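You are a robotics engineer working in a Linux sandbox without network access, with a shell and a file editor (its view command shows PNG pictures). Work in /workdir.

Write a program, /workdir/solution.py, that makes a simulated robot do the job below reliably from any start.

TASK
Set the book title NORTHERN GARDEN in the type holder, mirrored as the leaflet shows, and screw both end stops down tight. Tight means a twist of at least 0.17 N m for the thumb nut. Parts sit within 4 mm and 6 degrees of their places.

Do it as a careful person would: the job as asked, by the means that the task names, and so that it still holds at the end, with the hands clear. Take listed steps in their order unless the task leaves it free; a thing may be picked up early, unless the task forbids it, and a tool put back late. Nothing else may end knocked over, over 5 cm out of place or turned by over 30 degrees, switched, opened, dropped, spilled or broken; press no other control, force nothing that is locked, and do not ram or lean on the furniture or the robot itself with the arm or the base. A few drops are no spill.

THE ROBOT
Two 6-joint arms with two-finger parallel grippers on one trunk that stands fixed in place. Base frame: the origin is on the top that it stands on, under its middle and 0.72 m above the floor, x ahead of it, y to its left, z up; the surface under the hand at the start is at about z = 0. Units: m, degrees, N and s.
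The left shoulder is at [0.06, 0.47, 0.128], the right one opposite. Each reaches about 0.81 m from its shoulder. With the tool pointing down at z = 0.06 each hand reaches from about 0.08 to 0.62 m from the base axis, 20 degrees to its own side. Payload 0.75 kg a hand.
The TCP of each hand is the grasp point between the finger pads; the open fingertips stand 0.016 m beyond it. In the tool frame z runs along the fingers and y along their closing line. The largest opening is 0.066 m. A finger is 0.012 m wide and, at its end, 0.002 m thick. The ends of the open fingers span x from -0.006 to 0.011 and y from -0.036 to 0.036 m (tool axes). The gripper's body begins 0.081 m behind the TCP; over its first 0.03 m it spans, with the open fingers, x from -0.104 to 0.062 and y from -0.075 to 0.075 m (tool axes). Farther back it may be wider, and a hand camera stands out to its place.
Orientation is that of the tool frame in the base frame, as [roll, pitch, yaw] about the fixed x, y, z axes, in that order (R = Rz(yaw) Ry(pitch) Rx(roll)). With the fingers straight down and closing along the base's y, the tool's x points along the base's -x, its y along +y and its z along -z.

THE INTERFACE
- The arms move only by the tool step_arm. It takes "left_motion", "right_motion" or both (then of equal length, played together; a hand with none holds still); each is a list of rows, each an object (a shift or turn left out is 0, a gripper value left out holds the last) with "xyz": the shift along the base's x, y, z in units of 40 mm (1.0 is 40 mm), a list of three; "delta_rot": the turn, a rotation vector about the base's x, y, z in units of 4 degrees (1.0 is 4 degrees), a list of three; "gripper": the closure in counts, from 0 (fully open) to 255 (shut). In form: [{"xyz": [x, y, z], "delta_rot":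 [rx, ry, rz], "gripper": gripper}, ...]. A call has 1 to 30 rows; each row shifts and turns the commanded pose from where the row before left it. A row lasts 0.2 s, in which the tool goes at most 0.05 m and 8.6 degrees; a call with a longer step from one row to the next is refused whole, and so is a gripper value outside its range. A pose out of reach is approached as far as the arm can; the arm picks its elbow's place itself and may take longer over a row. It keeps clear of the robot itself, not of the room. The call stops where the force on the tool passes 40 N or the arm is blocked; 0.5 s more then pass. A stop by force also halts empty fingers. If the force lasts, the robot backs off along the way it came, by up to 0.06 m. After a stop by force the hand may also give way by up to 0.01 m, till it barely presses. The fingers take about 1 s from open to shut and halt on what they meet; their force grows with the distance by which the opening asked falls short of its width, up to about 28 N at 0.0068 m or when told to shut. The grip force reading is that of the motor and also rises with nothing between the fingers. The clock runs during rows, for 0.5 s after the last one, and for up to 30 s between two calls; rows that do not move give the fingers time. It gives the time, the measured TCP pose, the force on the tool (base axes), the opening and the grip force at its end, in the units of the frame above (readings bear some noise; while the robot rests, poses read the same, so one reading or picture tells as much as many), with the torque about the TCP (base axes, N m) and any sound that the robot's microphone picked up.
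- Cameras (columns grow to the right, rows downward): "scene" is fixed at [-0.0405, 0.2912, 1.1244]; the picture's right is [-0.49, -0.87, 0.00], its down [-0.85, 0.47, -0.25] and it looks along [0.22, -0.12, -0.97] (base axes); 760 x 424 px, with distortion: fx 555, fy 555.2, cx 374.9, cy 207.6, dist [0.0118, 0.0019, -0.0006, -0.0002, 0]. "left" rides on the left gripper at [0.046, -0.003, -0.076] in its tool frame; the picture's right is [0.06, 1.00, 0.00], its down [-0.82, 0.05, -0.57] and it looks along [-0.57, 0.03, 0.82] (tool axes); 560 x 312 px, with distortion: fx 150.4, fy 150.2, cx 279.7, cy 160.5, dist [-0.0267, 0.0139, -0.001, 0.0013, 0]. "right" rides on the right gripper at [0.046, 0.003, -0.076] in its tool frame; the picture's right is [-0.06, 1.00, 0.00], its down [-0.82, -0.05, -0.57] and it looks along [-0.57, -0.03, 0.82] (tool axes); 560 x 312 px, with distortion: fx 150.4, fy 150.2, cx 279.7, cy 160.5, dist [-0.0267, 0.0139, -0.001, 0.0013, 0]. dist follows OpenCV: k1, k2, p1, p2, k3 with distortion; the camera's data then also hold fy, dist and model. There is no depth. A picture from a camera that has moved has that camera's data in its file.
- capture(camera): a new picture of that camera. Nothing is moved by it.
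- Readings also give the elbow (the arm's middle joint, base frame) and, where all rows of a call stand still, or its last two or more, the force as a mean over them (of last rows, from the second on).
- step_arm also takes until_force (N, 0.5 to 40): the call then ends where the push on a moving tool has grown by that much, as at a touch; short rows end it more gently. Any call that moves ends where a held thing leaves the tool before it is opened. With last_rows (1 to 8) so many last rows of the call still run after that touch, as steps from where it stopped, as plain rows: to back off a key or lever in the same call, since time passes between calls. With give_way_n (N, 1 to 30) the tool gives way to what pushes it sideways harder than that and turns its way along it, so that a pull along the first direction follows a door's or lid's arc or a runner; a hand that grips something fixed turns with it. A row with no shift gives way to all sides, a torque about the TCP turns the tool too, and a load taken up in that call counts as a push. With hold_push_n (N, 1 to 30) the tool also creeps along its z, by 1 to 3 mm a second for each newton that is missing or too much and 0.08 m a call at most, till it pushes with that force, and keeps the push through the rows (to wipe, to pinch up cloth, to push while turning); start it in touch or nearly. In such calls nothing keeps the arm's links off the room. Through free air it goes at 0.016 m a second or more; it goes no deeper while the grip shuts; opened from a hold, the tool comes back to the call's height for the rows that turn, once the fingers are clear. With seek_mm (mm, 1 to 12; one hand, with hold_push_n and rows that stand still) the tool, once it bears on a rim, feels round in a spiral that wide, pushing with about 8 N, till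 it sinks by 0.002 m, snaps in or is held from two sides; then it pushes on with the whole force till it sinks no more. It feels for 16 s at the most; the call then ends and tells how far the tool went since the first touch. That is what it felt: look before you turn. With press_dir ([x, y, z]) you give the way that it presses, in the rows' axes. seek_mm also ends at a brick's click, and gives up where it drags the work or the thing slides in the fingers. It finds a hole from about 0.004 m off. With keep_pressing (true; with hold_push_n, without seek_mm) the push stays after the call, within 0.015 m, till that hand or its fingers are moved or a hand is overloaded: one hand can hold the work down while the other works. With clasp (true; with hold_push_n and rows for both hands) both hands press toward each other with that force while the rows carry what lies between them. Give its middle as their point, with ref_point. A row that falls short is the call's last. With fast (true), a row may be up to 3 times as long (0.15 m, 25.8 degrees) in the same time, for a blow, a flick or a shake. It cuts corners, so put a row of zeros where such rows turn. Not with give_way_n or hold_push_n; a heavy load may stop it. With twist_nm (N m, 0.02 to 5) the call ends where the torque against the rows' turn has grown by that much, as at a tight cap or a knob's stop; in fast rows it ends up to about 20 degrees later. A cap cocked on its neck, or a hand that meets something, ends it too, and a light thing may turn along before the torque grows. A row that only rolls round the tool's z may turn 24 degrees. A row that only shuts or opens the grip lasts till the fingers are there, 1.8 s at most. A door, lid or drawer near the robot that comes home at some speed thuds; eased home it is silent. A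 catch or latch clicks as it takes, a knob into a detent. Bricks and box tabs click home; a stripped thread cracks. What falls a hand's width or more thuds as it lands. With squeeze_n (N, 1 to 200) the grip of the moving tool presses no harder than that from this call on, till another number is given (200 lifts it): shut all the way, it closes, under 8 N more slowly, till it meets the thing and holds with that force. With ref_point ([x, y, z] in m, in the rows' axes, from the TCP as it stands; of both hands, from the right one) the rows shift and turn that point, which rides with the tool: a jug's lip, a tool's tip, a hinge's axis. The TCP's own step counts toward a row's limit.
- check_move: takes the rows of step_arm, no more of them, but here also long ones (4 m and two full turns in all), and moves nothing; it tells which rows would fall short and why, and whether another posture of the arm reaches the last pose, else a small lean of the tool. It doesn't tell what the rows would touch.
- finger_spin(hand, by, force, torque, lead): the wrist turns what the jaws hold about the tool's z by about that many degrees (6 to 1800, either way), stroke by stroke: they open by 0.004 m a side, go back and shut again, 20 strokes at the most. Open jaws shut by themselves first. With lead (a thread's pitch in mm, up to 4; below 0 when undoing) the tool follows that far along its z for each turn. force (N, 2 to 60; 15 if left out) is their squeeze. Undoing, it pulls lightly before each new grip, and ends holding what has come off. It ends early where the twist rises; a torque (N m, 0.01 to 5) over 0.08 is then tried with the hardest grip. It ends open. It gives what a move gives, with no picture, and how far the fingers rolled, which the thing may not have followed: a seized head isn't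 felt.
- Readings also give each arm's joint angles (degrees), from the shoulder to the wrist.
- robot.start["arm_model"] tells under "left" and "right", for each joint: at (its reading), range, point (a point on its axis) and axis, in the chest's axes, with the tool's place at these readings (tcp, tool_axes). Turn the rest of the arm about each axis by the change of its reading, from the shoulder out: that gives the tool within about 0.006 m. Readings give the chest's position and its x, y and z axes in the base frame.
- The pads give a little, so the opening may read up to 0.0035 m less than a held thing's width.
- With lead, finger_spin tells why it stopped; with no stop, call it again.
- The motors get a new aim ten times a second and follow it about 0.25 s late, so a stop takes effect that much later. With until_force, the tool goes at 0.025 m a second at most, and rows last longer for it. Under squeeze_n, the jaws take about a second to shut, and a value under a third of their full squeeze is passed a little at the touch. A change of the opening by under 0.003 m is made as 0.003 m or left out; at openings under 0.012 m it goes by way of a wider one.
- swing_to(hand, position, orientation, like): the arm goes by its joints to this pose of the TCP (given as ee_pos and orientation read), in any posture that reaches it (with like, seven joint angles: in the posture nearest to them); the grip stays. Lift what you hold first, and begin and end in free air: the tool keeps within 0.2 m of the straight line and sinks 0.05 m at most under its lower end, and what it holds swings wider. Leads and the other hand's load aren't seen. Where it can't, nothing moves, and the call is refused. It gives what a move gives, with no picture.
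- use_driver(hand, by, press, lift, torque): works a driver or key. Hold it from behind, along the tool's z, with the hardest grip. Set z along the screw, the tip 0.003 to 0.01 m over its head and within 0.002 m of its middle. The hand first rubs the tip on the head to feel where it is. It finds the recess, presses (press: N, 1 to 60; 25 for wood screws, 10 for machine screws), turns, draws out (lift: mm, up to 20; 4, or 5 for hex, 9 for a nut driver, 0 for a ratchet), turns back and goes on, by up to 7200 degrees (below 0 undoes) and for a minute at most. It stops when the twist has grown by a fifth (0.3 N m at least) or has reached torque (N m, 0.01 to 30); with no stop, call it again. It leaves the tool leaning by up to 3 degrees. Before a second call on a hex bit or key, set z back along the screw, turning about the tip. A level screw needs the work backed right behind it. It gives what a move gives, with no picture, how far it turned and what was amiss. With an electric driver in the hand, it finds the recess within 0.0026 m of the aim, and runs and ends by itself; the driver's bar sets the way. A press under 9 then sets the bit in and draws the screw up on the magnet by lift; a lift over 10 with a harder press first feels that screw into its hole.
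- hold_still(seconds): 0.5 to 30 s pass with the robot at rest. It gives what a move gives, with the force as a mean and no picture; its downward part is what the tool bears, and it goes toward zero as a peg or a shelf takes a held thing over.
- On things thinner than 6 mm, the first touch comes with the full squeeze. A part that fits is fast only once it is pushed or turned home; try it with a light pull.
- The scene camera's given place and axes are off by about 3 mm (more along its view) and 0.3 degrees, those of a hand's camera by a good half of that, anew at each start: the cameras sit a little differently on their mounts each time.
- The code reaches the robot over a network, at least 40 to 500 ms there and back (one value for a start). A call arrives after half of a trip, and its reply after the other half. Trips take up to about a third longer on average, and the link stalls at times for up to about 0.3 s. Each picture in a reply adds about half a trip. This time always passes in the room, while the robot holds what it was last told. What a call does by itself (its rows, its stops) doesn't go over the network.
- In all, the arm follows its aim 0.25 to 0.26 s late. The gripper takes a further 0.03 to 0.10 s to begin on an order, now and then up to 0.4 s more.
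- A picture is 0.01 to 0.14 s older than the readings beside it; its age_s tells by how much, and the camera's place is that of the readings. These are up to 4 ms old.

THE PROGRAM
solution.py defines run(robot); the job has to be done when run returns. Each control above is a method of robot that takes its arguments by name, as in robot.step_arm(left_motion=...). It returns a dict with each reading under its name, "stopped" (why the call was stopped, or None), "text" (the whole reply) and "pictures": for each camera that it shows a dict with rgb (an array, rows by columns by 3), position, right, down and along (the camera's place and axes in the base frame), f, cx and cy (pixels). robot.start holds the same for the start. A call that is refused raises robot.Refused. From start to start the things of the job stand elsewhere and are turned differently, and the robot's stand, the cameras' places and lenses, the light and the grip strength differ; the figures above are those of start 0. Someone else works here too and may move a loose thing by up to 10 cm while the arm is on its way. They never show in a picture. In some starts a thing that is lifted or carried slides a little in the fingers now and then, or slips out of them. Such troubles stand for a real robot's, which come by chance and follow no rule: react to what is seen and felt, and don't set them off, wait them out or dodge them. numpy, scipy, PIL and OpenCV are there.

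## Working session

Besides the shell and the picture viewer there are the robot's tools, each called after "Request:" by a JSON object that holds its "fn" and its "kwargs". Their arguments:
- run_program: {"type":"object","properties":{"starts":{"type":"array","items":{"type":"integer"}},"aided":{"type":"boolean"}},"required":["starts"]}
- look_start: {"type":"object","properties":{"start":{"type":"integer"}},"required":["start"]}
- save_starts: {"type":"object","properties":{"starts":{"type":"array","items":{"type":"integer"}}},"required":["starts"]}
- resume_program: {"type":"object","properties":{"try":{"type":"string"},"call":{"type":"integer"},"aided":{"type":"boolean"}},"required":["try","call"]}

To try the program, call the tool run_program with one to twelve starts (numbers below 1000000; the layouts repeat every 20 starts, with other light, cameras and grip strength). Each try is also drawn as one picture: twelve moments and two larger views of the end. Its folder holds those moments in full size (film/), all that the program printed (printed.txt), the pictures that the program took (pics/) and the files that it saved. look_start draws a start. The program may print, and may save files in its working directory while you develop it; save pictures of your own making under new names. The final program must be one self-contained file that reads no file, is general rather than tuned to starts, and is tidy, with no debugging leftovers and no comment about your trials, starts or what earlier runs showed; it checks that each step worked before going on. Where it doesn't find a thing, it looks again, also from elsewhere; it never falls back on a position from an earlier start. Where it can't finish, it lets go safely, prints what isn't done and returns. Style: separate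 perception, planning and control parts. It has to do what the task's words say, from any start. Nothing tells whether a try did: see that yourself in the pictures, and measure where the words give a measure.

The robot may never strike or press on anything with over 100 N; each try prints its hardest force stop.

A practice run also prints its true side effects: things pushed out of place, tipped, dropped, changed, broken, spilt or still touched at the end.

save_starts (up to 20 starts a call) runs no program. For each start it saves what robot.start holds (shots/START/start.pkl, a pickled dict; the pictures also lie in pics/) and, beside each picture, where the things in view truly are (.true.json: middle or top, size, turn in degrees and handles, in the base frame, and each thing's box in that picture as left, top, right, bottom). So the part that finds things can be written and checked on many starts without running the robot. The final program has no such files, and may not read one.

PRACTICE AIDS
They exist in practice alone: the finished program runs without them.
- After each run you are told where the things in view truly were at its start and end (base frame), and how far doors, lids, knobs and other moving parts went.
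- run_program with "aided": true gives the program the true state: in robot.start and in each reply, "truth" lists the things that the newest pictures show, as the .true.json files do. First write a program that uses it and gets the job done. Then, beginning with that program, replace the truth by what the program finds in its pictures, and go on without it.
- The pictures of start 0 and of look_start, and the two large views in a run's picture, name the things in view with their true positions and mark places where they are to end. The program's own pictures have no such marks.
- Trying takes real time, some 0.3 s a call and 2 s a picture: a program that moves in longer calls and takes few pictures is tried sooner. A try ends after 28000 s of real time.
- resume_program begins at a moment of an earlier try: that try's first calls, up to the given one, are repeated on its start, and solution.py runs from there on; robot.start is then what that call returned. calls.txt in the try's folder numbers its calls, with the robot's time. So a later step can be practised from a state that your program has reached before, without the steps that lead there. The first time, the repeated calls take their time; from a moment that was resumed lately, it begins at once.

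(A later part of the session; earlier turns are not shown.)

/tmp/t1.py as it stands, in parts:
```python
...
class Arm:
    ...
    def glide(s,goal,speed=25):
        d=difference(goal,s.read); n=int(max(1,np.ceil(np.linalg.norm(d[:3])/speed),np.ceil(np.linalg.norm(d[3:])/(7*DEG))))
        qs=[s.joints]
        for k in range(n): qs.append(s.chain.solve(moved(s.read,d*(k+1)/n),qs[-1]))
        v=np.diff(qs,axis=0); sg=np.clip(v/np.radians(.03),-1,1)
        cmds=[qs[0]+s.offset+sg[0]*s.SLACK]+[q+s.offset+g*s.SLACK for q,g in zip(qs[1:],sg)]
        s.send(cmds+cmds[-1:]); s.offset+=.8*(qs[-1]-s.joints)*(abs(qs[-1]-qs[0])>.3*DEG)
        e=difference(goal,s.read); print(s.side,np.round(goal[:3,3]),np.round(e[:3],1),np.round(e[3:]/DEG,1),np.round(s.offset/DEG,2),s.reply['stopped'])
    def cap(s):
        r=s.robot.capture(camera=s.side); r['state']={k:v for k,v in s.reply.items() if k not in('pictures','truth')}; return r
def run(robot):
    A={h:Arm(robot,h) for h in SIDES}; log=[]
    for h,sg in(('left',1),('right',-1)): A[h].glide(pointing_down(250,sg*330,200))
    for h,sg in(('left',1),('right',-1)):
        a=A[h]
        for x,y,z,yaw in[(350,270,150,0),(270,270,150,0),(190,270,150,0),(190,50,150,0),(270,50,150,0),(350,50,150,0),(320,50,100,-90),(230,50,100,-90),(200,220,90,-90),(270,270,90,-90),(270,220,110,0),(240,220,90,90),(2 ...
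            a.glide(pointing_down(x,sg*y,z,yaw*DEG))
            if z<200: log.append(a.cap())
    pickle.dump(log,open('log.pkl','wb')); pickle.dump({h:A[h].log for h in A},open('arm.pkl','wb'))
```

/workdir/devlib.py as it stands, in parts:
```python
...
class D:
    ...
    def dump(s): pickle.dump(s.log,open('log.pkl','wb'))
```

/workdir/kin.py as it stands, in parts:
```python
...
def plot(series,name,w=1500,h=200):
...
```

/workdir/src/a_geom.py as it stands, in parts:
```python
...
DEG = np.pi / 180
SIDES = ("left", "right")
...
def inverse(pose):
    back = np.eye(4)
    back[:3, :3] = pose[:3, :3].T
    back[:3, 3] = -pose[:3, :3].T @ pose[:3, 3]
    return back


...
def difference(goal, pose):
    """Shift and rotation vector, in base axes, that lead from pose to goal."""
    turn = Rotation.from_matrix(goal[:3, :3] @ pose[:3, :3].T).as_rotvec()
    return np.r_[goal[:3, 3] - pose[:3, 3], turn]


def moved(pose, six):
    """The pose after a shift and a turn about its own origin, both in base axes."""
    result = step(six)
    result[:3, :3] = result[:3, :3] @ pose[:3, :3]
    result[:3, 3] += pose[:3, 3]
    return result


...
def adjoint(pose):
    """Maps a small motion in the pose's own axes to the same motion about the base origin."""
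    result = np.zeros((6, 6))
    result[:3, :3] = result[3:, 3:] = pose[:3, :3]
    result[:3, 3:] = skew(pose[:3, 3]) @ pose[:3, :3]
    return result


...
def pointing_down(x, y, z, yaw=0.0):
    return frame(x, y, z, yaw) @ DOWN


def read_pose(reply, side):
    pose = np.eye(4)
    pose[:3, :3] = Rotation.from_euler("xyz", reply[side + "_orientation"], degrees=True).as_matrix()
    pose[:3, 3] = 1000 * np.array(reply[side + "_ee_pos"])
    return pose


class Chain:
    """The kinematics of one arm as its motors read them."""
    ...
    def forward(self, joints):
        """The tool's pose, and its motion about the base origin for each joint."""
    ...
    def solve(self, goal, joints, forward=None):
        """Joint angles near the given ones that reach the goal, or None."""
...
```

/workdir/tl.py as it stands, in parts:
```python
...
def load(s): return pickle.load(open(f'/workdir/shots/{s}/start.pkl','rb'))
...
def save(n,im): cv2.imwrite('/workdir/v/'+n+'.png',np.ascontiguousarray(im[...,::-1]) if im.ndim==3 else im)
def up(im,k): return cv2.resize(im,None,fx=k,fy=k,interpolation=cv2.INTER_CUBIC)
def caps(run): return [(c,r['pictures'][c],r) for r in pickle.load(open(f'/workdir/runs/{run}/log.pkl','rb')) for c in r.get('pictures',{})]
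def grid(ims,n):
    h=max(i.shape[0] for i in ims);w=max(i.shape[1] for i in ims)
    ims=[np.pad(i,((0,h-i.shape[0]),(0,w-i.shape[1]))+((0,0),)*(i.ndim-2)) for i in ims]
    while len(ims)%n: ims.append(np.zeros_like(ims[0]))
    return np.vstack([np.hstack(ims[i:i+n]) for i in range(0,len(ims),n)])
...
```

```bash
cd /workdir; cat > /tmp/t2.py <<'E'
import pickle
class Arm:
    SLACK=np.radians([0.17,1.05,0.5,0.15,0.15,0.12])
    SCATTER=np.radians([0.04,0.15,0.08,0.08,0.08,0.05])
    def __init__(s,robot,side):
        s.robot,s.side=robot,side; s.chain=Chain(robot.start,side); s.log=[]; s.note(robot.start)
        s.command=s.chain.solve(pointing_down(*(s.read[:3,3]+[0,0,8])),s.joints); s.offset=s.command-s.joints
    def note(s,r):
        s.reply=r; s.read=read_pose(r,s.side); s.joints=s.chain.solve(s.read,np.radians(r[s.side+'_joint angles'])[Chain.USED])
    def send(s,cmds,goal,sg,tag,grip=None,**o):
        rows=[]; last=s.chain.forward(s.command)[0]
        for c in cmds:
            p=s.chain.forward(c)[0]; d=difference(p,last); last=p
            n=int(max(1,np.ceil(np.linalg.norm(d[:3])/48),np.ceil(np.linalg.norm(d[3:])/(8.4*DEG))))
            rows+=[dict(xyz=(d[:3]/n/40).tolist(),delta_rot=(d[3:]/n/4/DEG).tolist()) for _ in range(n)]
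        if grip is not None: rows[0]['gripper']=grip
        q0=s.joints;c0=s.command
        for k in range(0,len(rows),30): s.note(s.robot.step_arm(**{s.side+'_motion':rows[k:k+30]},**o))
        s.command=cmds[-1]
        s.log.append(dict(q0=q0,q=s.joints,c0=c0,c=s.command,goal=goal,sg=sg,tag=tag,r={k:v for k,v in s.reply.items() if k.startswith(s.side) or k in('time','stopped')}))
    def glide(s,goal,speed=25):
        d=difference(goal,s.read); n=int(max(1,np.ceil(np.linalg.norm(d[:3])/speed),np.ceil(np.linalg.norm(d[3:])/(7*DEG))))
        qs=[s.joints]
        for k in range(n): qs.append(s.chain.solve(moved(s.read,d*(k+1)/n),qs[-1]))
        v=np.diff(qs,axis=0); sg=np.clip(v/np.radians(.03),-1,1)
        cmds=[qs[0]+s.offset+sg[0]*s.SLACK]+[q+s.offset+g*s.SLACK for q,g in zip(qs[1:],sg)]
        s.send(cmds+cmds[-1:]*4,qs[-1],sg[-1],'g'); s.offset+=.8*(qs[-1]-s.joints)
    def settle(s,goal,tol,tries=14):
        tol=np.array(tol)*[1,1,1,DEG,DEG,DEG]; hist=[]
        for k in range(tries):
            T,M=s.chain.forward(s.joints); J=np.linalg.inv(adjoint(T))@M/tol[:,None]
            e=difference(inverse(s.read)@goal,np.eye(4))/tol; hist.append(round(abs(e).max(),1))
            if abs(e).max()<1: break
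            best=None
            for use in itertools.product((False,True),repeat=6):
                use=np.array(use)
                if not use.any(): continue
                dq=np.zeros(6); dq[use]=np.linalg.lstsq(J[:,use],e,rcond=None)[0]
                cost=((J@dq-e)**2).sum()+((J[:,use]*s.SCATTER[use])**2).sum()
                if best is None or cost<best[0]: best=(cost,dq)
            dq=best[1]; sg=np.sign(dq); q0=s.joints; aim=q0+dq
            c=aim+s.offset+sg*s.SLACK
            s.send([c]*4,aim,sg,'s'); miss=aim-s.joints
            stuck=(sg!=0)&((s.joints-q0)*sg<.25*abs(dq))
            s.offset+=np.where(stuck,sg*np.maximum(abs(miss),.3*s.SLACK),np.where(sg!=0,.8,1.)*miss)
        print(s.side,np.round(goal[:3,3]),[float(x) for x in hist])
def run(robot):
    A={h:Arm(robot,h) for h in SIDES}; rng=np.random.default_rng(0)
    for h,sg in(('left',1),('right',-1)): A[h].glide(pointing_down(250,sg*330,200))
    for h,sg in(('left',1),('right',-1)):
        a=A[h]
        for x,y,yaw in[(240,300,-90),(240,50,-90),(175,220,-90),(200,-30,90),(305,220,90),(240,20,-90),(175,330,-90),(240,120,90)]:
            a.glide(pointing_down(x,sg*y,135,yaw*DEG)); g=pointing_down(x,sg*y,120,yaw*DEG); a.glide(g); a.settle(g,[1.5,1.5,1.5,.7,.7,.7])
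            g=pointing_down(x+rng.normal(),sg*y+rng.normal(),105,yaw*DEG); a.glide(g,8); a.settle(g,[.6,.2,.6,.4,.6,.25])
        a.glide(pointing_down(250,sg*330,200))
    pickle.dump({h:A[h].log for h in A},open('arm.pkl','wb'))
E
cat src/a_geom.py /tmp/t2.py > solution.py
```

```text
(no output)
```

Request:
{"fn": "run_program", "kwargs": {"starts": [1]}}

```text
start 1: the program crashed; ended at 183 s after 124 calls; force stops 0; side effects: none; picture: runs/008_start1/film.png
truly, at the start (base frame, m): type holder middle [0.22, 0.015, 0.024], turned -90.0 degrees; brass letter middle [0.175, 0.2, 0.02], turned -90.0 degrees; brass letter middle [0.175, -0.22, 0.02], turned -90.0 degrees; brass letter middle [0.175, 0.35, 0.02], turned -90.0 degrees; brass letter middle [0.175, -0.17, 0.02], turned -90.0 degrees; brass letter middle [0.175, -0.32, 0.02], turned -90.0 degrees; brass letter middle [0.305, 0.25, 0.02], turned -90.0 degrees; brass letter middle [0.24, 0.3, 0.02], turned -90.0 degrees; brass letter middle [0.24, 0.35, 0.02], turned -90.0 degrees; blank spacer middle [0.24, 0.2, 0.018], turned -90.0 degrees; brass letter middle [0.175, -0.27, 0.02], turned -90.0 degrees; brass letter middle [0.305, 0.2, 0.02], turned -90.0 degrees; brass letter middle [0.305, -0.22, 0.02], turned -90.0 degrees; brass letter middle [0.24, -0.17, 0.02], turned -90.0 degrees; brass letter middle [0.24, -0.27, 0.02], turned -90.0 degrees; brass letter middle [0.24, -0.32, 0.02], turned -90.0 degrees
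truly, at the end (base frame, m): type holder middle [0.22, 0.015, 0.024], turned -90.0 degrees; brass letter middle [0.175, 0.2, 0.02], turned -90.0 degrees; brass letter middle [0.175, -0.22, 0.02], turned -90.0 degrees; brass letter middle [0.175, 0.35, 0.02], turned -90.0 degrees; brass letter middle [0.175, -0.17, 0.02], turned -90.0 degrees; brass letter middle [0.175, -0.32, 0.02], turned -90.0 degrees; brass letter middle [0.305, 0.25, 0.02], turned -90.0 degrees; brass letter middle [0.24, 0.3, 0.02], turned -90.0 degrees; brass letter middle [0.24, 0.35, 0.02], turned -90.0 degrees; blank spacer middle [0.24, 0.2, 0.018], turned -90.0 degrees; brass letter middle [0.175, -0.27, 0.02], turned -90.0 degrees; brass letter middle [0.305, 0.2, 0.02], turned -90.0 degrees; brass letter middle [0.305, -0.22, 0.02], turned -90.0 degrees; brass letter middle [0.24, -0.17, 0.02], turned -90.0 degrees; brass letter middle [0.24, -0.27, 0.02], turned -90.0 degrees; brass letter middle [0.24, -0.32, 0.02], turned -90.0 degrees
left [240. 300. 120.] [0.6]
left [240. 300. 105.] [2.4, 2.6, 2.1, 2.9, 4.4, 1.3, 1.1, 1.1, 1.4, 3.6, 1.9, 1.9, 1.5, 2.4]
left [240.  50. 120.] [1.2, 0.5]
left [241.  50. 105.] [4.7, 3.2, 1.5, 1.5, 6.2, 4.8, 2.2, 3.1, 4.2, 0.8]
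left [175. 220. 120.] [1.4, 1.3, 1.0]
left [174. 220. 105.] [5.8, 3.8, 7.8, 6.0, 5.3, 2.7, 2.5, 4.5, 3.0, 1.3, 5.5, 6.8, 5.3, 6.3]
left [200. -30. 120.] [29.4, 29.1, 28.6, 28.1, 28.1, 28.0, 27.6, 27.4, 27.1, 26.9, 26.9, 26.4, 26.0, 25.4]
left [201. -29. 105.] [70.4, 70.4, 70.4, 70.4, 70.4, 70.4, 70.4, 70.4, 70.0, 70.0, 70.0, 70.0, 70.0, 70.0]
left [305. 220. 120.] [128.6, 63.4, 86.1, 86.9, 86.9, 86.5, 51.5, 51.6, 51.2, 51.5, 51.5, 51.1, 51.5, 51.8]
left [304. 219. 105.] [150.0, 147.5, 135.4, 126.4, 117.7, 196.4, 500.6, 504.4, 505.1, 637.2, 558.2, 782.0, 770.5, 769.5]
Traceback (most recent call last):
  File "solution.py", line 188, in run
    a.glide(pointing_down(x,sg*y,135,yaw*DEG)); g=pointing_down(x,sg*y,120,yaw*DEG); a.glide(g); a.settle(g,[1.5,1.5,1.5,.7,.7,.7])
                                                                                                 ~~~~~~~~^^^^^^^^^^^^^^^^^^^^^^^^^^
  File "solution.py", line 178, in settle
    s.send([c]*4,aim,sg,'s'); miss=aim-s.joints
                                   ~~~^~~~~~~~~
TypeError: unsupported operand type(s) for -: 'float' and 'NoneType'
```

```bash
cd /workdir; cat runs/008_start1/printed.txt | head -20
```

```text
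left [240. 300. 120.] [0.6]
left [240. 300. 105.] [2.4, 2.6, 2.1, 2.9, 4.4, 1.3, 1.1, 1.1, 1.4, 3.6, 1.9, 1.9, 1.5, 2.4]
left [240.  50. 120.] [1.2, 0.5]
left [241.  50. 105.] [4.7, 3.2, 1.5, 1.5, 6.2, 4.8, 2.2, 3.1, 4.2, 0.8]
left [175. 220. 120.] [1.4, 1.3, 1.0]
left [174. 220. 105.] [5.8, 3.8, 7.8, 6.0, 5.3, 2.7, 2.5, 4.5, 3.0, 1.3, 5.5, 6.8, 5.3, 6.3]
left [200. -30. 120.] [29.4, 29.1, 28.6, 28.1, 28.1, 28.0, 27.6, 27.4, 27.1, 26.9, 26.9, 26.4, 26.0, 25.4]
left [201. -29. 105.] [70.4, 70.4, 70.4, 70.4, 70.4, 70.4, 70.4, 70.4, 70.0, 70.0, 70.0, 70.0, 70.0, 70.0]
left [305. 220. 120.] [128.6, 63.4, 86.1, 86.9, 86.9, 86.5, 51.5, 51.6, 51.2, 51.5, 51.5, 51.1, 51.5, 51.8]
left [304. 219. 105.] [150.0, 147.5, 135.4, 126.4, 117.7, 196.4, 500.6, 504.4, 505.1, 637.2, 558.2, 782.0, 770.5, 769.5]
Traceback (most recent call last):
  File "solution.py", line 188, in run
    a.glide(pointing_down(x,sg*y,135,yaw*DEG)); g=pointing_down(x,sg*y,120,yaw*DEG); a.glide(g); a.settle(g,[1.5,1.5,1.5,.7,.7,.7])
                                                                                                 ~~~~~~~~^^^^^^^^^^^^^^^^^^^^^^^^^^
  File "solution.py", line 178, in settle
    s.send([c]*4,aim,sg,'s'); miss=aim-s.joints
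```

```bash
cd /workdir; sed -n 1,6p runs/008_start1/calls.txt | cut -c1-400; sed -n 48,54p runs/008_start1/calls.txt | cut -c1-500; ls runs/008_start1; python - <<'E'
import sys; sys.path.insert(0,'/workdir/src')
from tl import load
from a_geom import *
np.set_printoptions(precision=1,suppress=True)
st=load(1); ch=Chain(st,'left')
for z in (135,120,105,80): 
    q=ch.solve(pointing_down(200,-30,z,90*DEG),ch.rest); print(z,None if q is None else q/DEG)
E
```

```text
1 2.9 s step_arm
2 6.7 s step_arm
3 11.1 s step_arm
4 13.1 s step_arm
5 15.3 s step_arm
6 16.9 s step_arm
48 89.9 s step_arm
49 91.5 s step_arm
50 93.1 s step_arm
51 94.7 s step_arm
52 100.6 s step_arm
53 101.6 s step_arm
54 102.8 s step_arm
calls.txt
film
film.png
pics
printed.txt
solution.py
135 [ 74.3  34.6  56.7   0.   88.7 164.3]
120 [ 74.3  34.7  59.2   0.   86.  164.3]
105 [ 74.3  35.1  61.5   0.   83.4 164.3]
80 [ 74.3  36.   64.8   0.   79.2 164.3]
```

View /workdir/runs/008_start1/film.png

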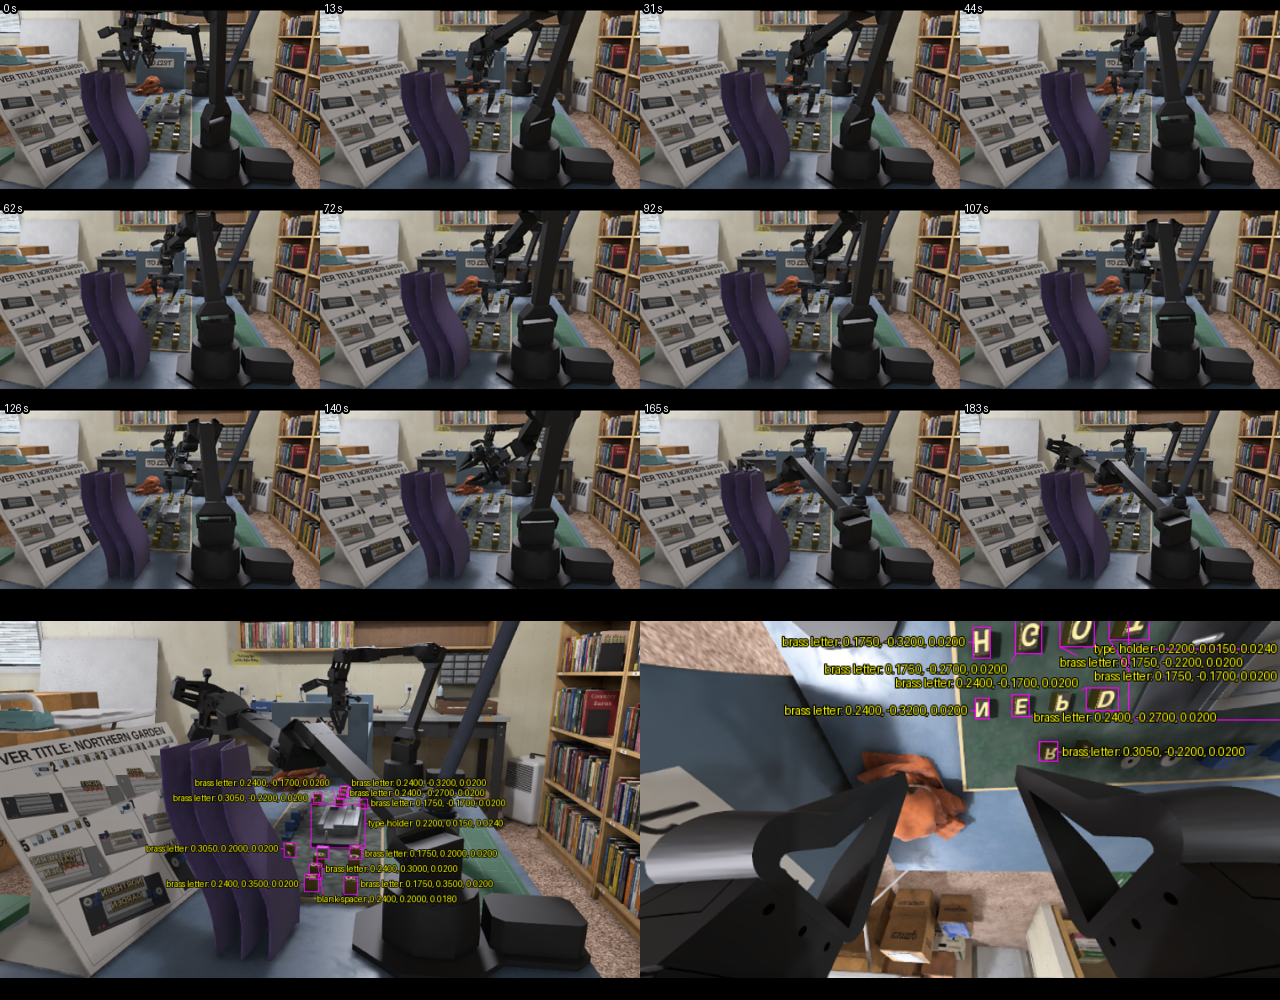

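```bash
cd /workdir; python - <<'E'
s=open('/tmp/t2.py').read()
s=s[:s.index('def run(')]+'''
def run(robot):
    A={h:Arm(robot,h) for h in SIDES}; rng=np.random.default_rng(0)
    a=A['right']; a.glide(pointing_down(250,-330,200)); a=A['left']
    a.glide(pointing_down(240,50,135,-90*DEG)); a.glide(pointing_down(240,50,115,-90*DEG))
    c=a.command.copy(); st=np.array([.025,.12,.06,.04,.04,.03])*DEG
    for sg,n in((1,20),(-1,40),(1,40)):
        for k in range(n):
            c=c+sg*st*[1,1,-1,1,1,1]; a.send([c],c,0,'a')
    for k in range(3): a.send([c]*5,c,0,'w')
    mid=c-20*st*[1,1,-1,1,1,1]
    for k in range(24):
        t=mid+rng.uniform(-1,1,6)*st*4; b=t-st*20*[1,1,-1,1,1,1]
        a.send([b]*3+[t]*5,t,0,'b')
    pickle.dump({h:A[h].log for h in A},open('arm.pkl','wb'))
'''
open('/tmp/t3.py','w').write(s)
E
cat src/a_geom.py /tmp/t3.py > solution.py
```

```text
(no output)
```

Request:
{"fn": "run_program", "kwargs": {"starts": [1]}}

```text
start 1: the program ran to its end; ended at 172 s after 130 calls; force stops 0; side effects: none; picture: runs/009_start1/film.png
truly, at the start (base frame, m): type holder middle [0.22, 0.015, 0.024], turned -90.0 degrees; brass letter middle [0.175, 0.2, 0.02], turned -90.0 degrees; brass letter middle [0.175, -0.22, 0.02], turned -90.0 degrees; brass letter middle [0.175, 0.35, 0.02], turned -90.0 degrees; brass letter middle [0.175, -0.17, 0.02], turned -90.0 degrees; brass letter middle [0.175, -0.32, 0.02], turned -90.0 degrees; brass letter middle [0.305, 0.25, 0.02], turned -90.0 degrees; brass letter middle [0.24, 0.3, 0.02], turned -90.0 degrees; brass letter middle [0.24, 0.35, 0.02], turned -90.0 degrees; blank spacer middle [0.24, 0.2, 0.018], turned -90.0 degrees; brass letter middle [0.175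, -0.27, 0.02], turned -90.0 degrees; brass letter middle [0.305, 0.2, 0.02], turned -90.0 degrees; brass letter middle [0.305, -0.22, 0.02], turned -90.0 degrees; brass letter middle [0.24, -0.17, 0.02], turned -90.0 degrees; brass letter middle [0.24, -0.27, 0.02], turned -90.0 degrees; brass letter middle [0.24, -0.32, 0.02], turned -90.0 degrees
truly, at the end (base frame, m): type holder middle [0.22, 0.015, 0.024], turned -90.0 degrees; brass letter middle [0.175, 0.2, 0.02], turned -90.0 degrees; brass letter middle [0.175, -0.22, 0.02], turned -90.0 degrees; brass letter middle [0.175, 0.35, 0.02], turned -90.0 degrees; brass letter middle [0.175, -0.17, 0.02], turned -90.0 degrees; brass letter middle [0.175, -0.32, 0.02], turned -90.0 degrees; brass letter middle [0.305, 0.25, 0.02], turned -90.0 degrees; brass letter middle [0.24, 0.3, 0.02], turned -90.0 degrees; brass letter middle [0.24, 0.35, 0.02], turned -90.0 degrees; blank spacer middle [0.24, 0.2, 0.018], turned -90.0 degrees; brass letter middle [0.175, -0.27, 0.02], turned -90.0 degrees; brass letter middle [0.305, 0.2, 0.02], turned -90.0 degrees; brass letter middle [0.305, -0.22, 0.02], turned -90.0 degrees; brass letter middle [0.24, -0.17, 0.02], turned -90.0 degrees; brass letter middle [0.24, -0.27, 0.02], turned -90.0 degrees; brass letter middle [0.24, -0.32, 0.02], turned -90.0 degrees
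```

```bash
cd /workdir; cat > /tmp/a.py <<'E'
import sys; sys.path.insert(0,'/workdir')
from kin import *
L=pickle.load(open('runs/009_start1/arm.pkl','rb'))['left'][1:]
Q=np.degrees([l['q'] for l in L]);C=np.degrees([l['c'] for l in L])
plot([(f'J{j+1}',[Q[:,j]-C[0,j],C[:,j]-C[0,j]]) for j in range(6)],'a',h=170)
b=np.array([l['tag']=='b' for l in L]); print((C-Q)[b].mean(0),(C-Q)[b].std(0))
for j in range(6):
    p=np.polyfit(C[b,j],Q[b,j],1); print(j,p[0].round(2),(np.polyval(p,C[b,j])-Q[b,j]).std().round(3))
E
python /tmp/a.py
```

```text
[ 0.2  -0.04 -1.52 -0.19  0.85  0.49] [0.14 0.18 0.27 0.11 0.27 0.22]
0 1.73 0.131
1 0.98 0.18
2 1.04 0.272
3 1.11 0.108
4 1.36 0.268
5 1.91 0.209
```

View /workdir/v/a.png

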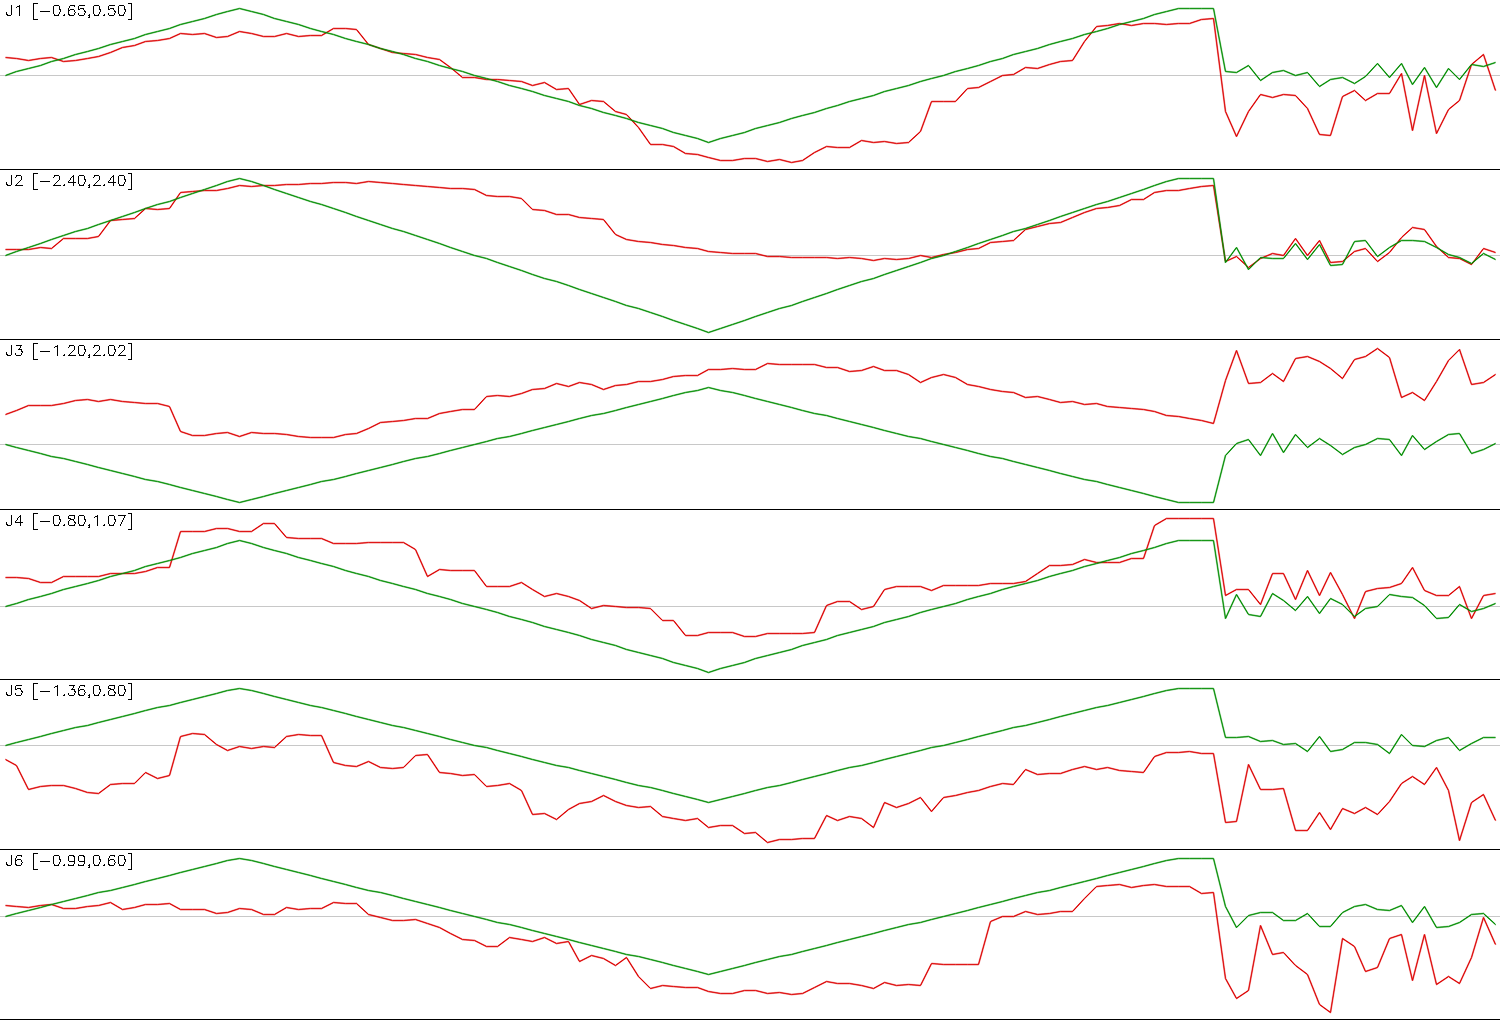

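```bash
cd /workdir; cat > /tmp/a.py <<'E'
import sys; sys.path.insert(0,'/workdir'); sys.path.insert(0,'/workdir/src')
from kin import *
from a_geom import *
L=pickle.load(open('runs/009_start1/arm.pkl','rb'))['left'][1:]
ch=Chain(load(1),'left'); T0=ch.forward(L[0]['c'])[0]
Q=np.array([difference(ch.forward(l['q'])[0],T0) for l in L]);C=np.array([difference(ch.forward(l['c'])[0],T0) for l in L])
Q[:,3:]/=DEG;C[:,3:]/=DEG
plot([(n,[Q[:,j],C[:,j]]) for j,n in enumerate('x y z rx ry rz'.split())],'a',h=170)
b=np.array([l['tag']=='b' for l in L]); print((Q-C)[b].std(0)); print(np.corrcoef((Q-C)[b].T))
F=np.array([l['r']['left_ft_force'] for l in L]); print(np.c_[(Q-C)[b],F[b]][:12])
E
python /tmp/a.py
```

```text
[0.88 0.91 1.   0.14 0.14 0.14]
[[ 1.    0.14 -0.11 -0.41  0.08 -0.17]
 [ 0.14  1.    0.12  0.22  0.09 -0.17]
 [-0.11  0.12  1.    0.1  -0.15 -0.02]
 [-0.41  0.22  0.1   1.    0.56  0.43]
 [ 0.08  0.09 -0.15  0.56  1.    0.23]
 [-0.17 -0.17 -0.02  0.43  0.23  1.  ]]
[[ -0.02   3.57  -8.07   0.25   0.41  -0.38  -1.2    3.2    0.3 ]
 [  1.24   6.12  -7.8    0.44   0.28  -0.23  -1.7    5.5   -1.1 ]
 [ -0.12   4.55  -6.49   0.67   0.62  -0.36  -2.6    6.1   -2.  ]
 [ -1.57   4.55  -7.42   0.68   0.44   0.01  -1.5    7.    -1.7 ]
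 [ -0.88   3.61  -7.75   0.59   0.53  -0.19  -2.2    6.6   -1.2 ]
 [ -1.67   4.69  -8.42   0.78   0.68  -0.07  -3.3    6.4   -1.6 ]
 [ -0.75   3.5   -9.23   0.43   0.34  -0.29  -2.1    6.2   -1.5 ]
 [ -1.05   5.19 -10.68   0.72   0.64  -0.28   0.1    2.     0.3 ]
 [  0.34   4.6   -9.23   0.54   0.48  -0.4   -1.5    6.1    0.2 ]
 [  0.52   4.38  -9.08   0.45   0.53  -0.39  -1.9    4.4   -0.7 ]
 [ -1.18   4.5   -8.59   0.72   0.44  -0.11  -2.2    4.5    0.5 ]
 [ -1.61   5.02  -6.71   0.48   0.19  -0.38  -1.7    5.8   -1.8 ]]
```

View /workdir/v/a.png

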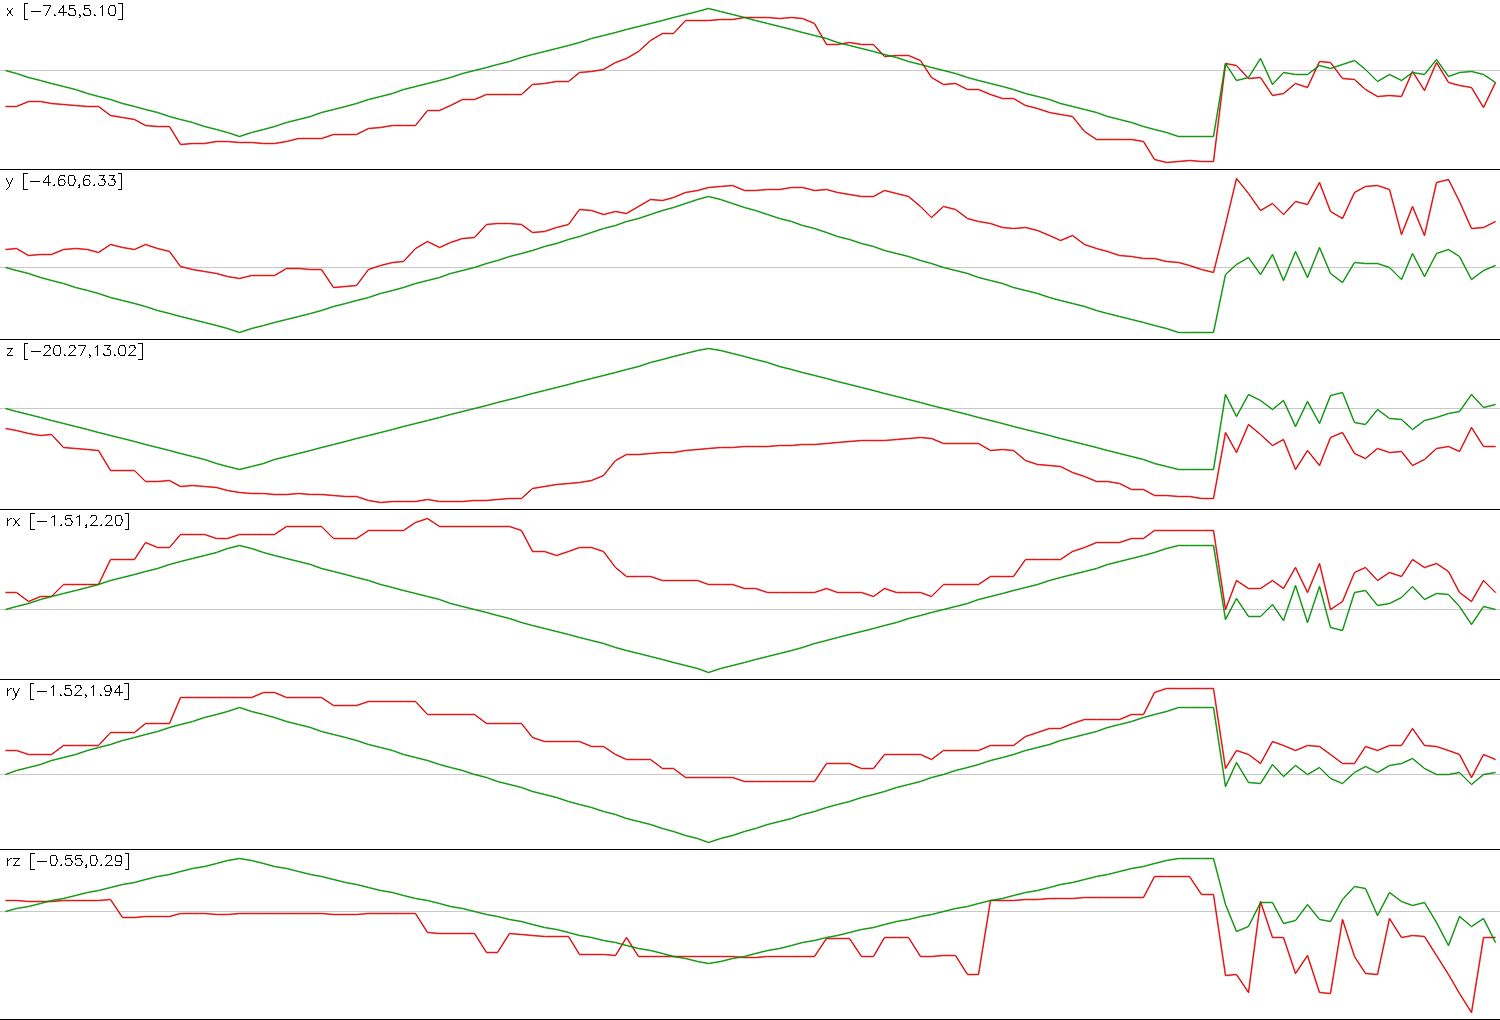

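```bash
cd /workdir; python - <<'E'
s=open('/tmp/t2.py').read()
s=s[:s.index('def run(')]+'''
def run(robot):
    A={h:Arm(robot,h) for h in SIDES}; rng=np.random.default_rng(0)
    a=A['right']; a.glide(pointing_down(250,-330,200)); a=A['left']
    a.glide(pointing_down(230,50,135,-90*DEG)); a.glide(pointing_down(240,50,115,-90*DEG))
    out=[]; c=np.zeros(3)
    def go(rows,tag):
        nonlocal c
        r=robot.step_arm(left_motion=[dict(xyz=(np.array(d)/40).tolist()) for d in rows]); c=c+np.sum(rows,0); out.append((tag,c,read_pose(r,'left'),r['left_ft_force'],r['text']))
    for st,n in((.03,14),(.1,24),(.25,20),(.6,16),(1.5,14)):
        for k in range(n): go([[st,0,0]],st)
    for k in range(10): go([[.2,0,0]]*5,5)
    pickle.dump(out,open('out.pkl','wb'))
'''
open('/tmp/t3.py','w').write(s)
E
cat src/a_geom.py /tmp/t3.py > solution.py
```

```text
(no output)
```

Request:
{"fn": "run_program", "kwargs": {"starts": [1]}}

```text
start 1: the program ran to its end; ended at 115 s after 101 calls; force stops 0; side effects: none; picture: runs/010_start1/film.png
truly, at the start (base frame, m): type holder middle [0.22, 0.015, 0.024], turned -90.0 degrees; brass letter middle [0.175, 0.2, 0.02], turned -90.0 degrees; brass letter middle [0.175, -0.22, 0.02], turned -90.0 degrees; brass letter middle [0.175, 0.35, 0.02], turned -90.0 degrees; brass letter middle [0.175, -0.17, 0.02], turned -90.0 degrees; brass letter middle [0.175, -0.32, 0.02], turned -90.0 degrees; brass letter middle [0.305, 0.25, 0.02], turned -90.0 degrees; brass letter middle [0.24, 0.3, 0.02], turned -90.0 degrees; brass letter middle [0.24, 0.35, 0.02], turned -90.0 degrees; blank spacer middle [0.24, 0.2, 0.018], turned -90.0 degrees; brass letter middle [0.175, -0.27, 0.02], turned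 -90.0 degrees; brass letter middle [0.305, 0.2, 0.02], turned -90.0 degrees; brass letter middle [0.305, -0.22, 0.02], turned -90.0 degrees; brass letter middle [0.24, -0.17, 0.02], turned -90.0 degrees; brass letter middle [0.24, -0.27, 0.02], turned -90.0 degrees; brass letter middle [0.24, -0.32, 0.02], turned -90.0 degrees
truly, at the end (base frame, m): type holder middle [0.22, 0.015, 0.024], turned -90.0 degrees; brass letter middle [0.175, 0.2, 0.02], turned -90.0 degrees; brass letter middle [0.175, -0.22, 0.02], turned -90.0 degrees; brass letter middle [0.175, 0.35, 0.02], turned -90.0 degrees; brass letter middle [0.175, -0.17, 0.02], turned -90.0 degrees; brass letter middle [0.175, -0.32, 0.02], turned -90.0 degrees; brass letter middle [0.305, 0.25, 0.02], turned -90.0 degrees; brass letter middle [0.24, 0.3, 0.02], turned -90.0 degrees; brass letter middle [0.24, 0.35, 0.02], turned -90.0 degrees; blank spacer middle [0.24, 0.2, 0.018], turned -90.0 degrees; brass letter middle [0.175, -0.27, 0.02], turned -90.0 degrees; brass letter middle [0.305, 0.2, 0.02], turned -90.0 degrees; brass letter middle [0.305, -0.22, 0.02], turned -90.0 degrees; brass letter middle [0.24, -0.17, 0.02], turned -90.0 degrees; brass letter middle [0.24, -0.27, 0.02], turned -90.0 degrees; brass letter middle [0.24, -0.32, 0.02], turned -90.0 degrees
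```

```bash
cd /workdir; cat > /tmp/a.py <<'E'
import sys; sys.path.insert(0,'/workdir'); sys.path.insert(0,'/workdir/src')
from kin import *
from a_geom import *
o=pickle.load(open('runs/010_start1/out.pkl','rb'))
Q=np.array([difference(l[2],o[0][2]) for l in o]); tag=np.array([l[0] for l in o]); dQ=np.diff(Q,axis=0,prepend=Q[:1])
np.set_printoptions(precision=1,linewidth=200)
for t in dict.fromkeys(tag):
    print(t)
    for j in range(3): print('  ',dQ[tag==t,j])
print(o[20][4])
E
python /tmp/a.py
```

```text
0.03
   [ 0.  -0.2  0.   0.2  0.   0.  -0.1  0.   0.   0.3  0.   0.  -0.2  0. ]
   [0.  0.  0.2 0.2 0.2 0.1 0.2 0.1 0.1 0.  0.1 0.  0.1 0.1]
   [ 0.  -0.5 -0.3 -0.2 -0.3 -0.2 -0.3 -0.2 -0.2  0.  -0.2 -0.2 -0.5 -0.1]
0.1
   [0.1 0.9 0.1 0.1 0.1 0.1 0.  0.1 0.  0.1 0.1 0.2 0.  0.1 0.1 0.1 0.  0.1 0.1 0.5 0.  0.  0.1 0. ]
   [ 0.   0.2 -0.1  0.   0.   0.   0.   0.  -0.1  0.  -0.2 -0.1  0.  -0.1  0.1  0.   0.   0.   0.  -0.2  0.1  0.   0.   0. ]
   [-0.2  0.1  0.  -0.1 -0.1  0.  -0.1 -0.1 -0.3  0.1  0.   0.   0.  -0.1 -0.1  0.  -0.1 -0.1  0.   0.2 -0.1 -0.1 -0.1  0. ]
0.25
   [0.1 0.1 0.1 0.1 0.  0.  0.1 0.8 0.2 0.  0.2 0.1 0.2 0.1 0.2 1.2 0.1 0.2 0.2 0.8]
   [ 0.  -0.1  0.   0.   0.   0.   0.   0.2  0.  -0.1 -0.1 -0.2  0.1 -0.2  0.   0.5 -0.1 -0.1  0.   0.1]
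   [ 0.   0.   0.  -0.1  0.   0.   0.  -0.3  0.   0.   0.1  0.1  0.3  0.1  0.   0.2  0.   0.   0.  -0.2]
0.6
   [0.2 0.1 1.3 0.  1.2 0.6 0.2 0.8 0.2 0.9 0.2 0.1 0.8 0.7 1.  0.8]
   [ 0.  -0.1  0.6  0.   0.3  0.1 -0.2  0.3 -0.2  0.1 -0.2 -0.2  0.3  0.3  0.1  0.1]
   [ 0.   0.  -0.1 -1.  -0.4  0.2  0.1 -0.1  0.1 -0.3  0.1  0.1 -0.4  0.4  0.2 -0.1]
1.5
   [1.5 2.  0.8 1.4 1.  1.8 0.9 1.4 1.7 1.7 0.5 2.7 0.8 2.2]
   [ 0.4 -0.6  0.  -0.7  0.2  0.2  0.1 -0.6  0.7  0.1  0.2  0.1 -0.9  0.1]
   [-0.4  0.6  1.  -1.   0.  -0.3  0.   0.4 -0.4  0.5 -0.3  0.6 -0.3 -0.7]
5.0
   [1.1 0.2 0.7 1.2 1.1 0.6 1.4 1.2 1.2 1.3]
   [-0.3  0.1  0.2  0.1  0.1  0.   0.2 -1.   0.5  0. ]
   [-0.1  0.2  0.2  0.7 -0.2 -0.2  0.2 -0.7  0.   0.9]
time: 30.8
left_ee_pos: [0.2415, 0.0527, 0.1093]
left_orientation: [-179.6, -0.9, 89.8]
left_ft_force: [-1.6, 1.8, 1.0]
left_ft_torque: [0.06, 0.08, -0.02]
left_grip_width: 0.0659
left_finger_force: 0.0
left_joint angles: [66.5, 22.1, 0.0, 82.3, 0.0, 76.7, -23.7]
left_elbow: [0.127, 0.3162, 0.3839]
right_ee_pos: [0.2493, -0.3327, 0.205]
right_orientation: [179.5, 0.3, -179.9]
right_ft_force: [1.4, 0.9, -0.7]
right_ft_torque: [0.02, 0.0, 0.0]
right_grip_width: 0.0659
right_finger_force: 0.1
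right_joint angles: [35.8, -23.9, 0.0, 118.1, 0.2, 85.3, 35.6]
right_elbow: [0.0051, -0.5091, 0.4258]
left joints allow a turn about the tool's z of: [150.0, -190.0]
chest position: [-0.0003, 0.0, 0.1279]
chest axes: [[1.0, 0.0, 0.0], [0.0, 1.0, 0.0], [0.0, 0.0, 1.0]]
```

```bash
cd /workdir; cat > /tmp/a.py <<'E'
import sys; sys.path.insert(0,'/workdir')
from tl import *
ims=[]
for s in range(20):
    d=load(s)['pictures']
    for h in('left','right'):
        im=d[h]['rgb'][:130,150:410].copy(); cv2.putText(im,f"{s}{h[0]}",(5,125),0,.5,(255,255,0)); ims.append(im)
save('a',grid(ims,6))
E
python /tmp/a.py
```

```text
(no output)
```

View /workdir/v/a.png

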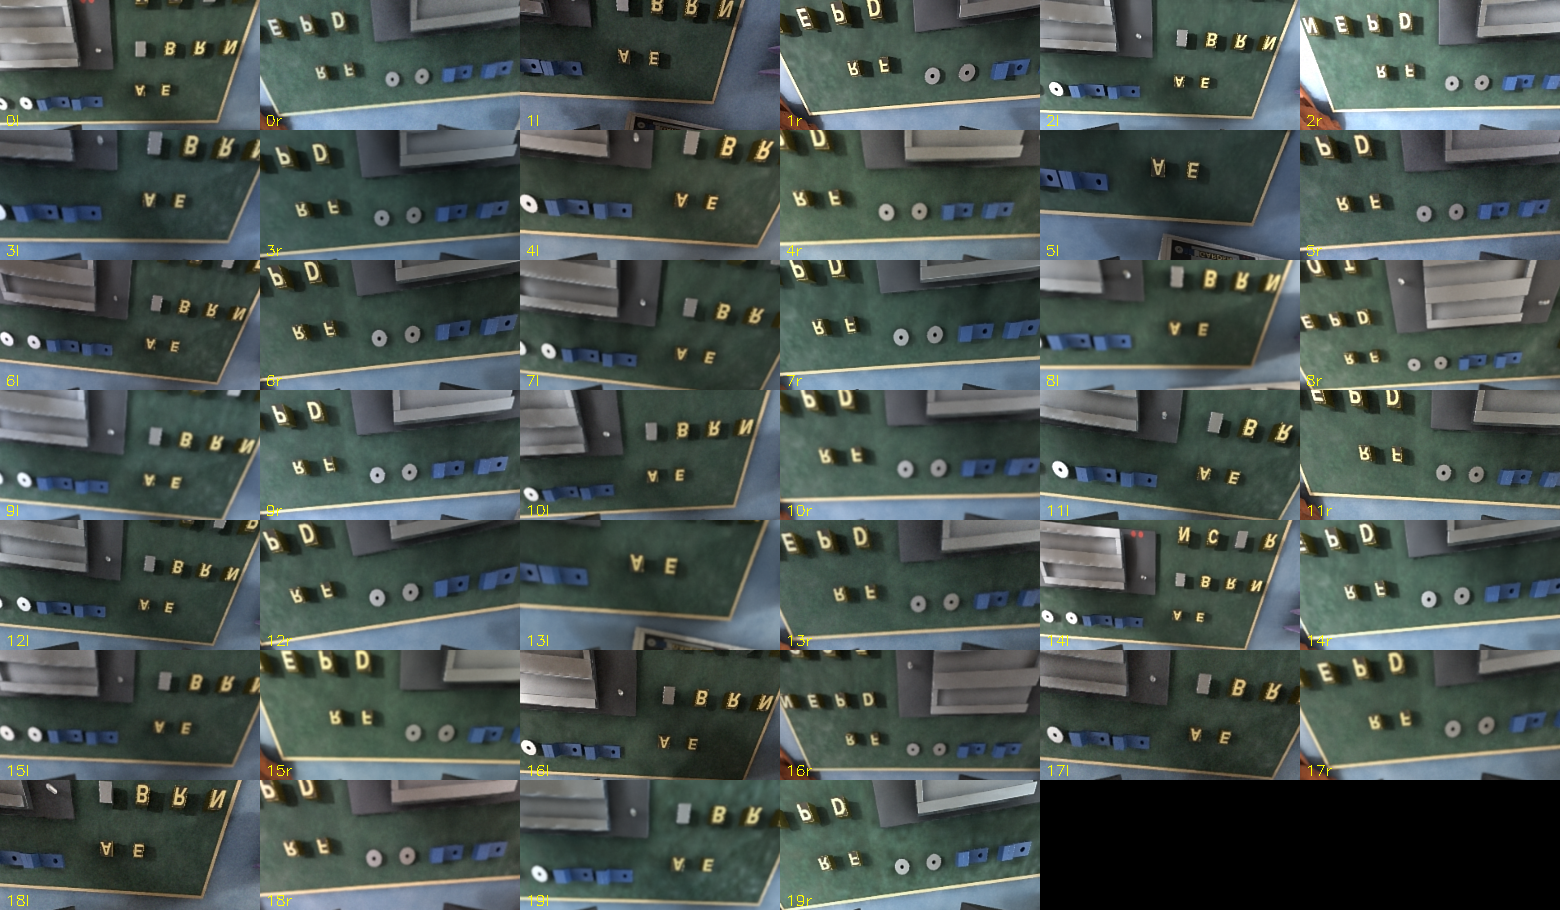

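```bash
cd /workdir; python - <<'E'
s=open('/tmp/t1.py').read()
s=s.replace("; print(s.side,np.round(goal[:3,3]),np.round(e[:3],1),np.round(e[3:]/DEG,1),np.round(s.offset/DEG,2),s.reply['stopped'])","").replace("cmds+cmds[-1:]","cmds+cmds[-1:]*3")
s=s.replace("            if z<200: log.append(a.cap())\n","""            if z<200: log.append(a.cap())
        a.glide(pointing_down(420,sg*100,150))
        for g in (0,120,200):
            a.send([a.command]*5,grip=g); log.append(a.cap())
        a.send([a.command],grip=0); a.glide(pointing_down(250,sg*330,200))
""")
open('/tmp/t1b.py','w').write(s)
E
cat src/a_geom.py /tmp/t1b.py > solution.py
```

```text
(no output)
```

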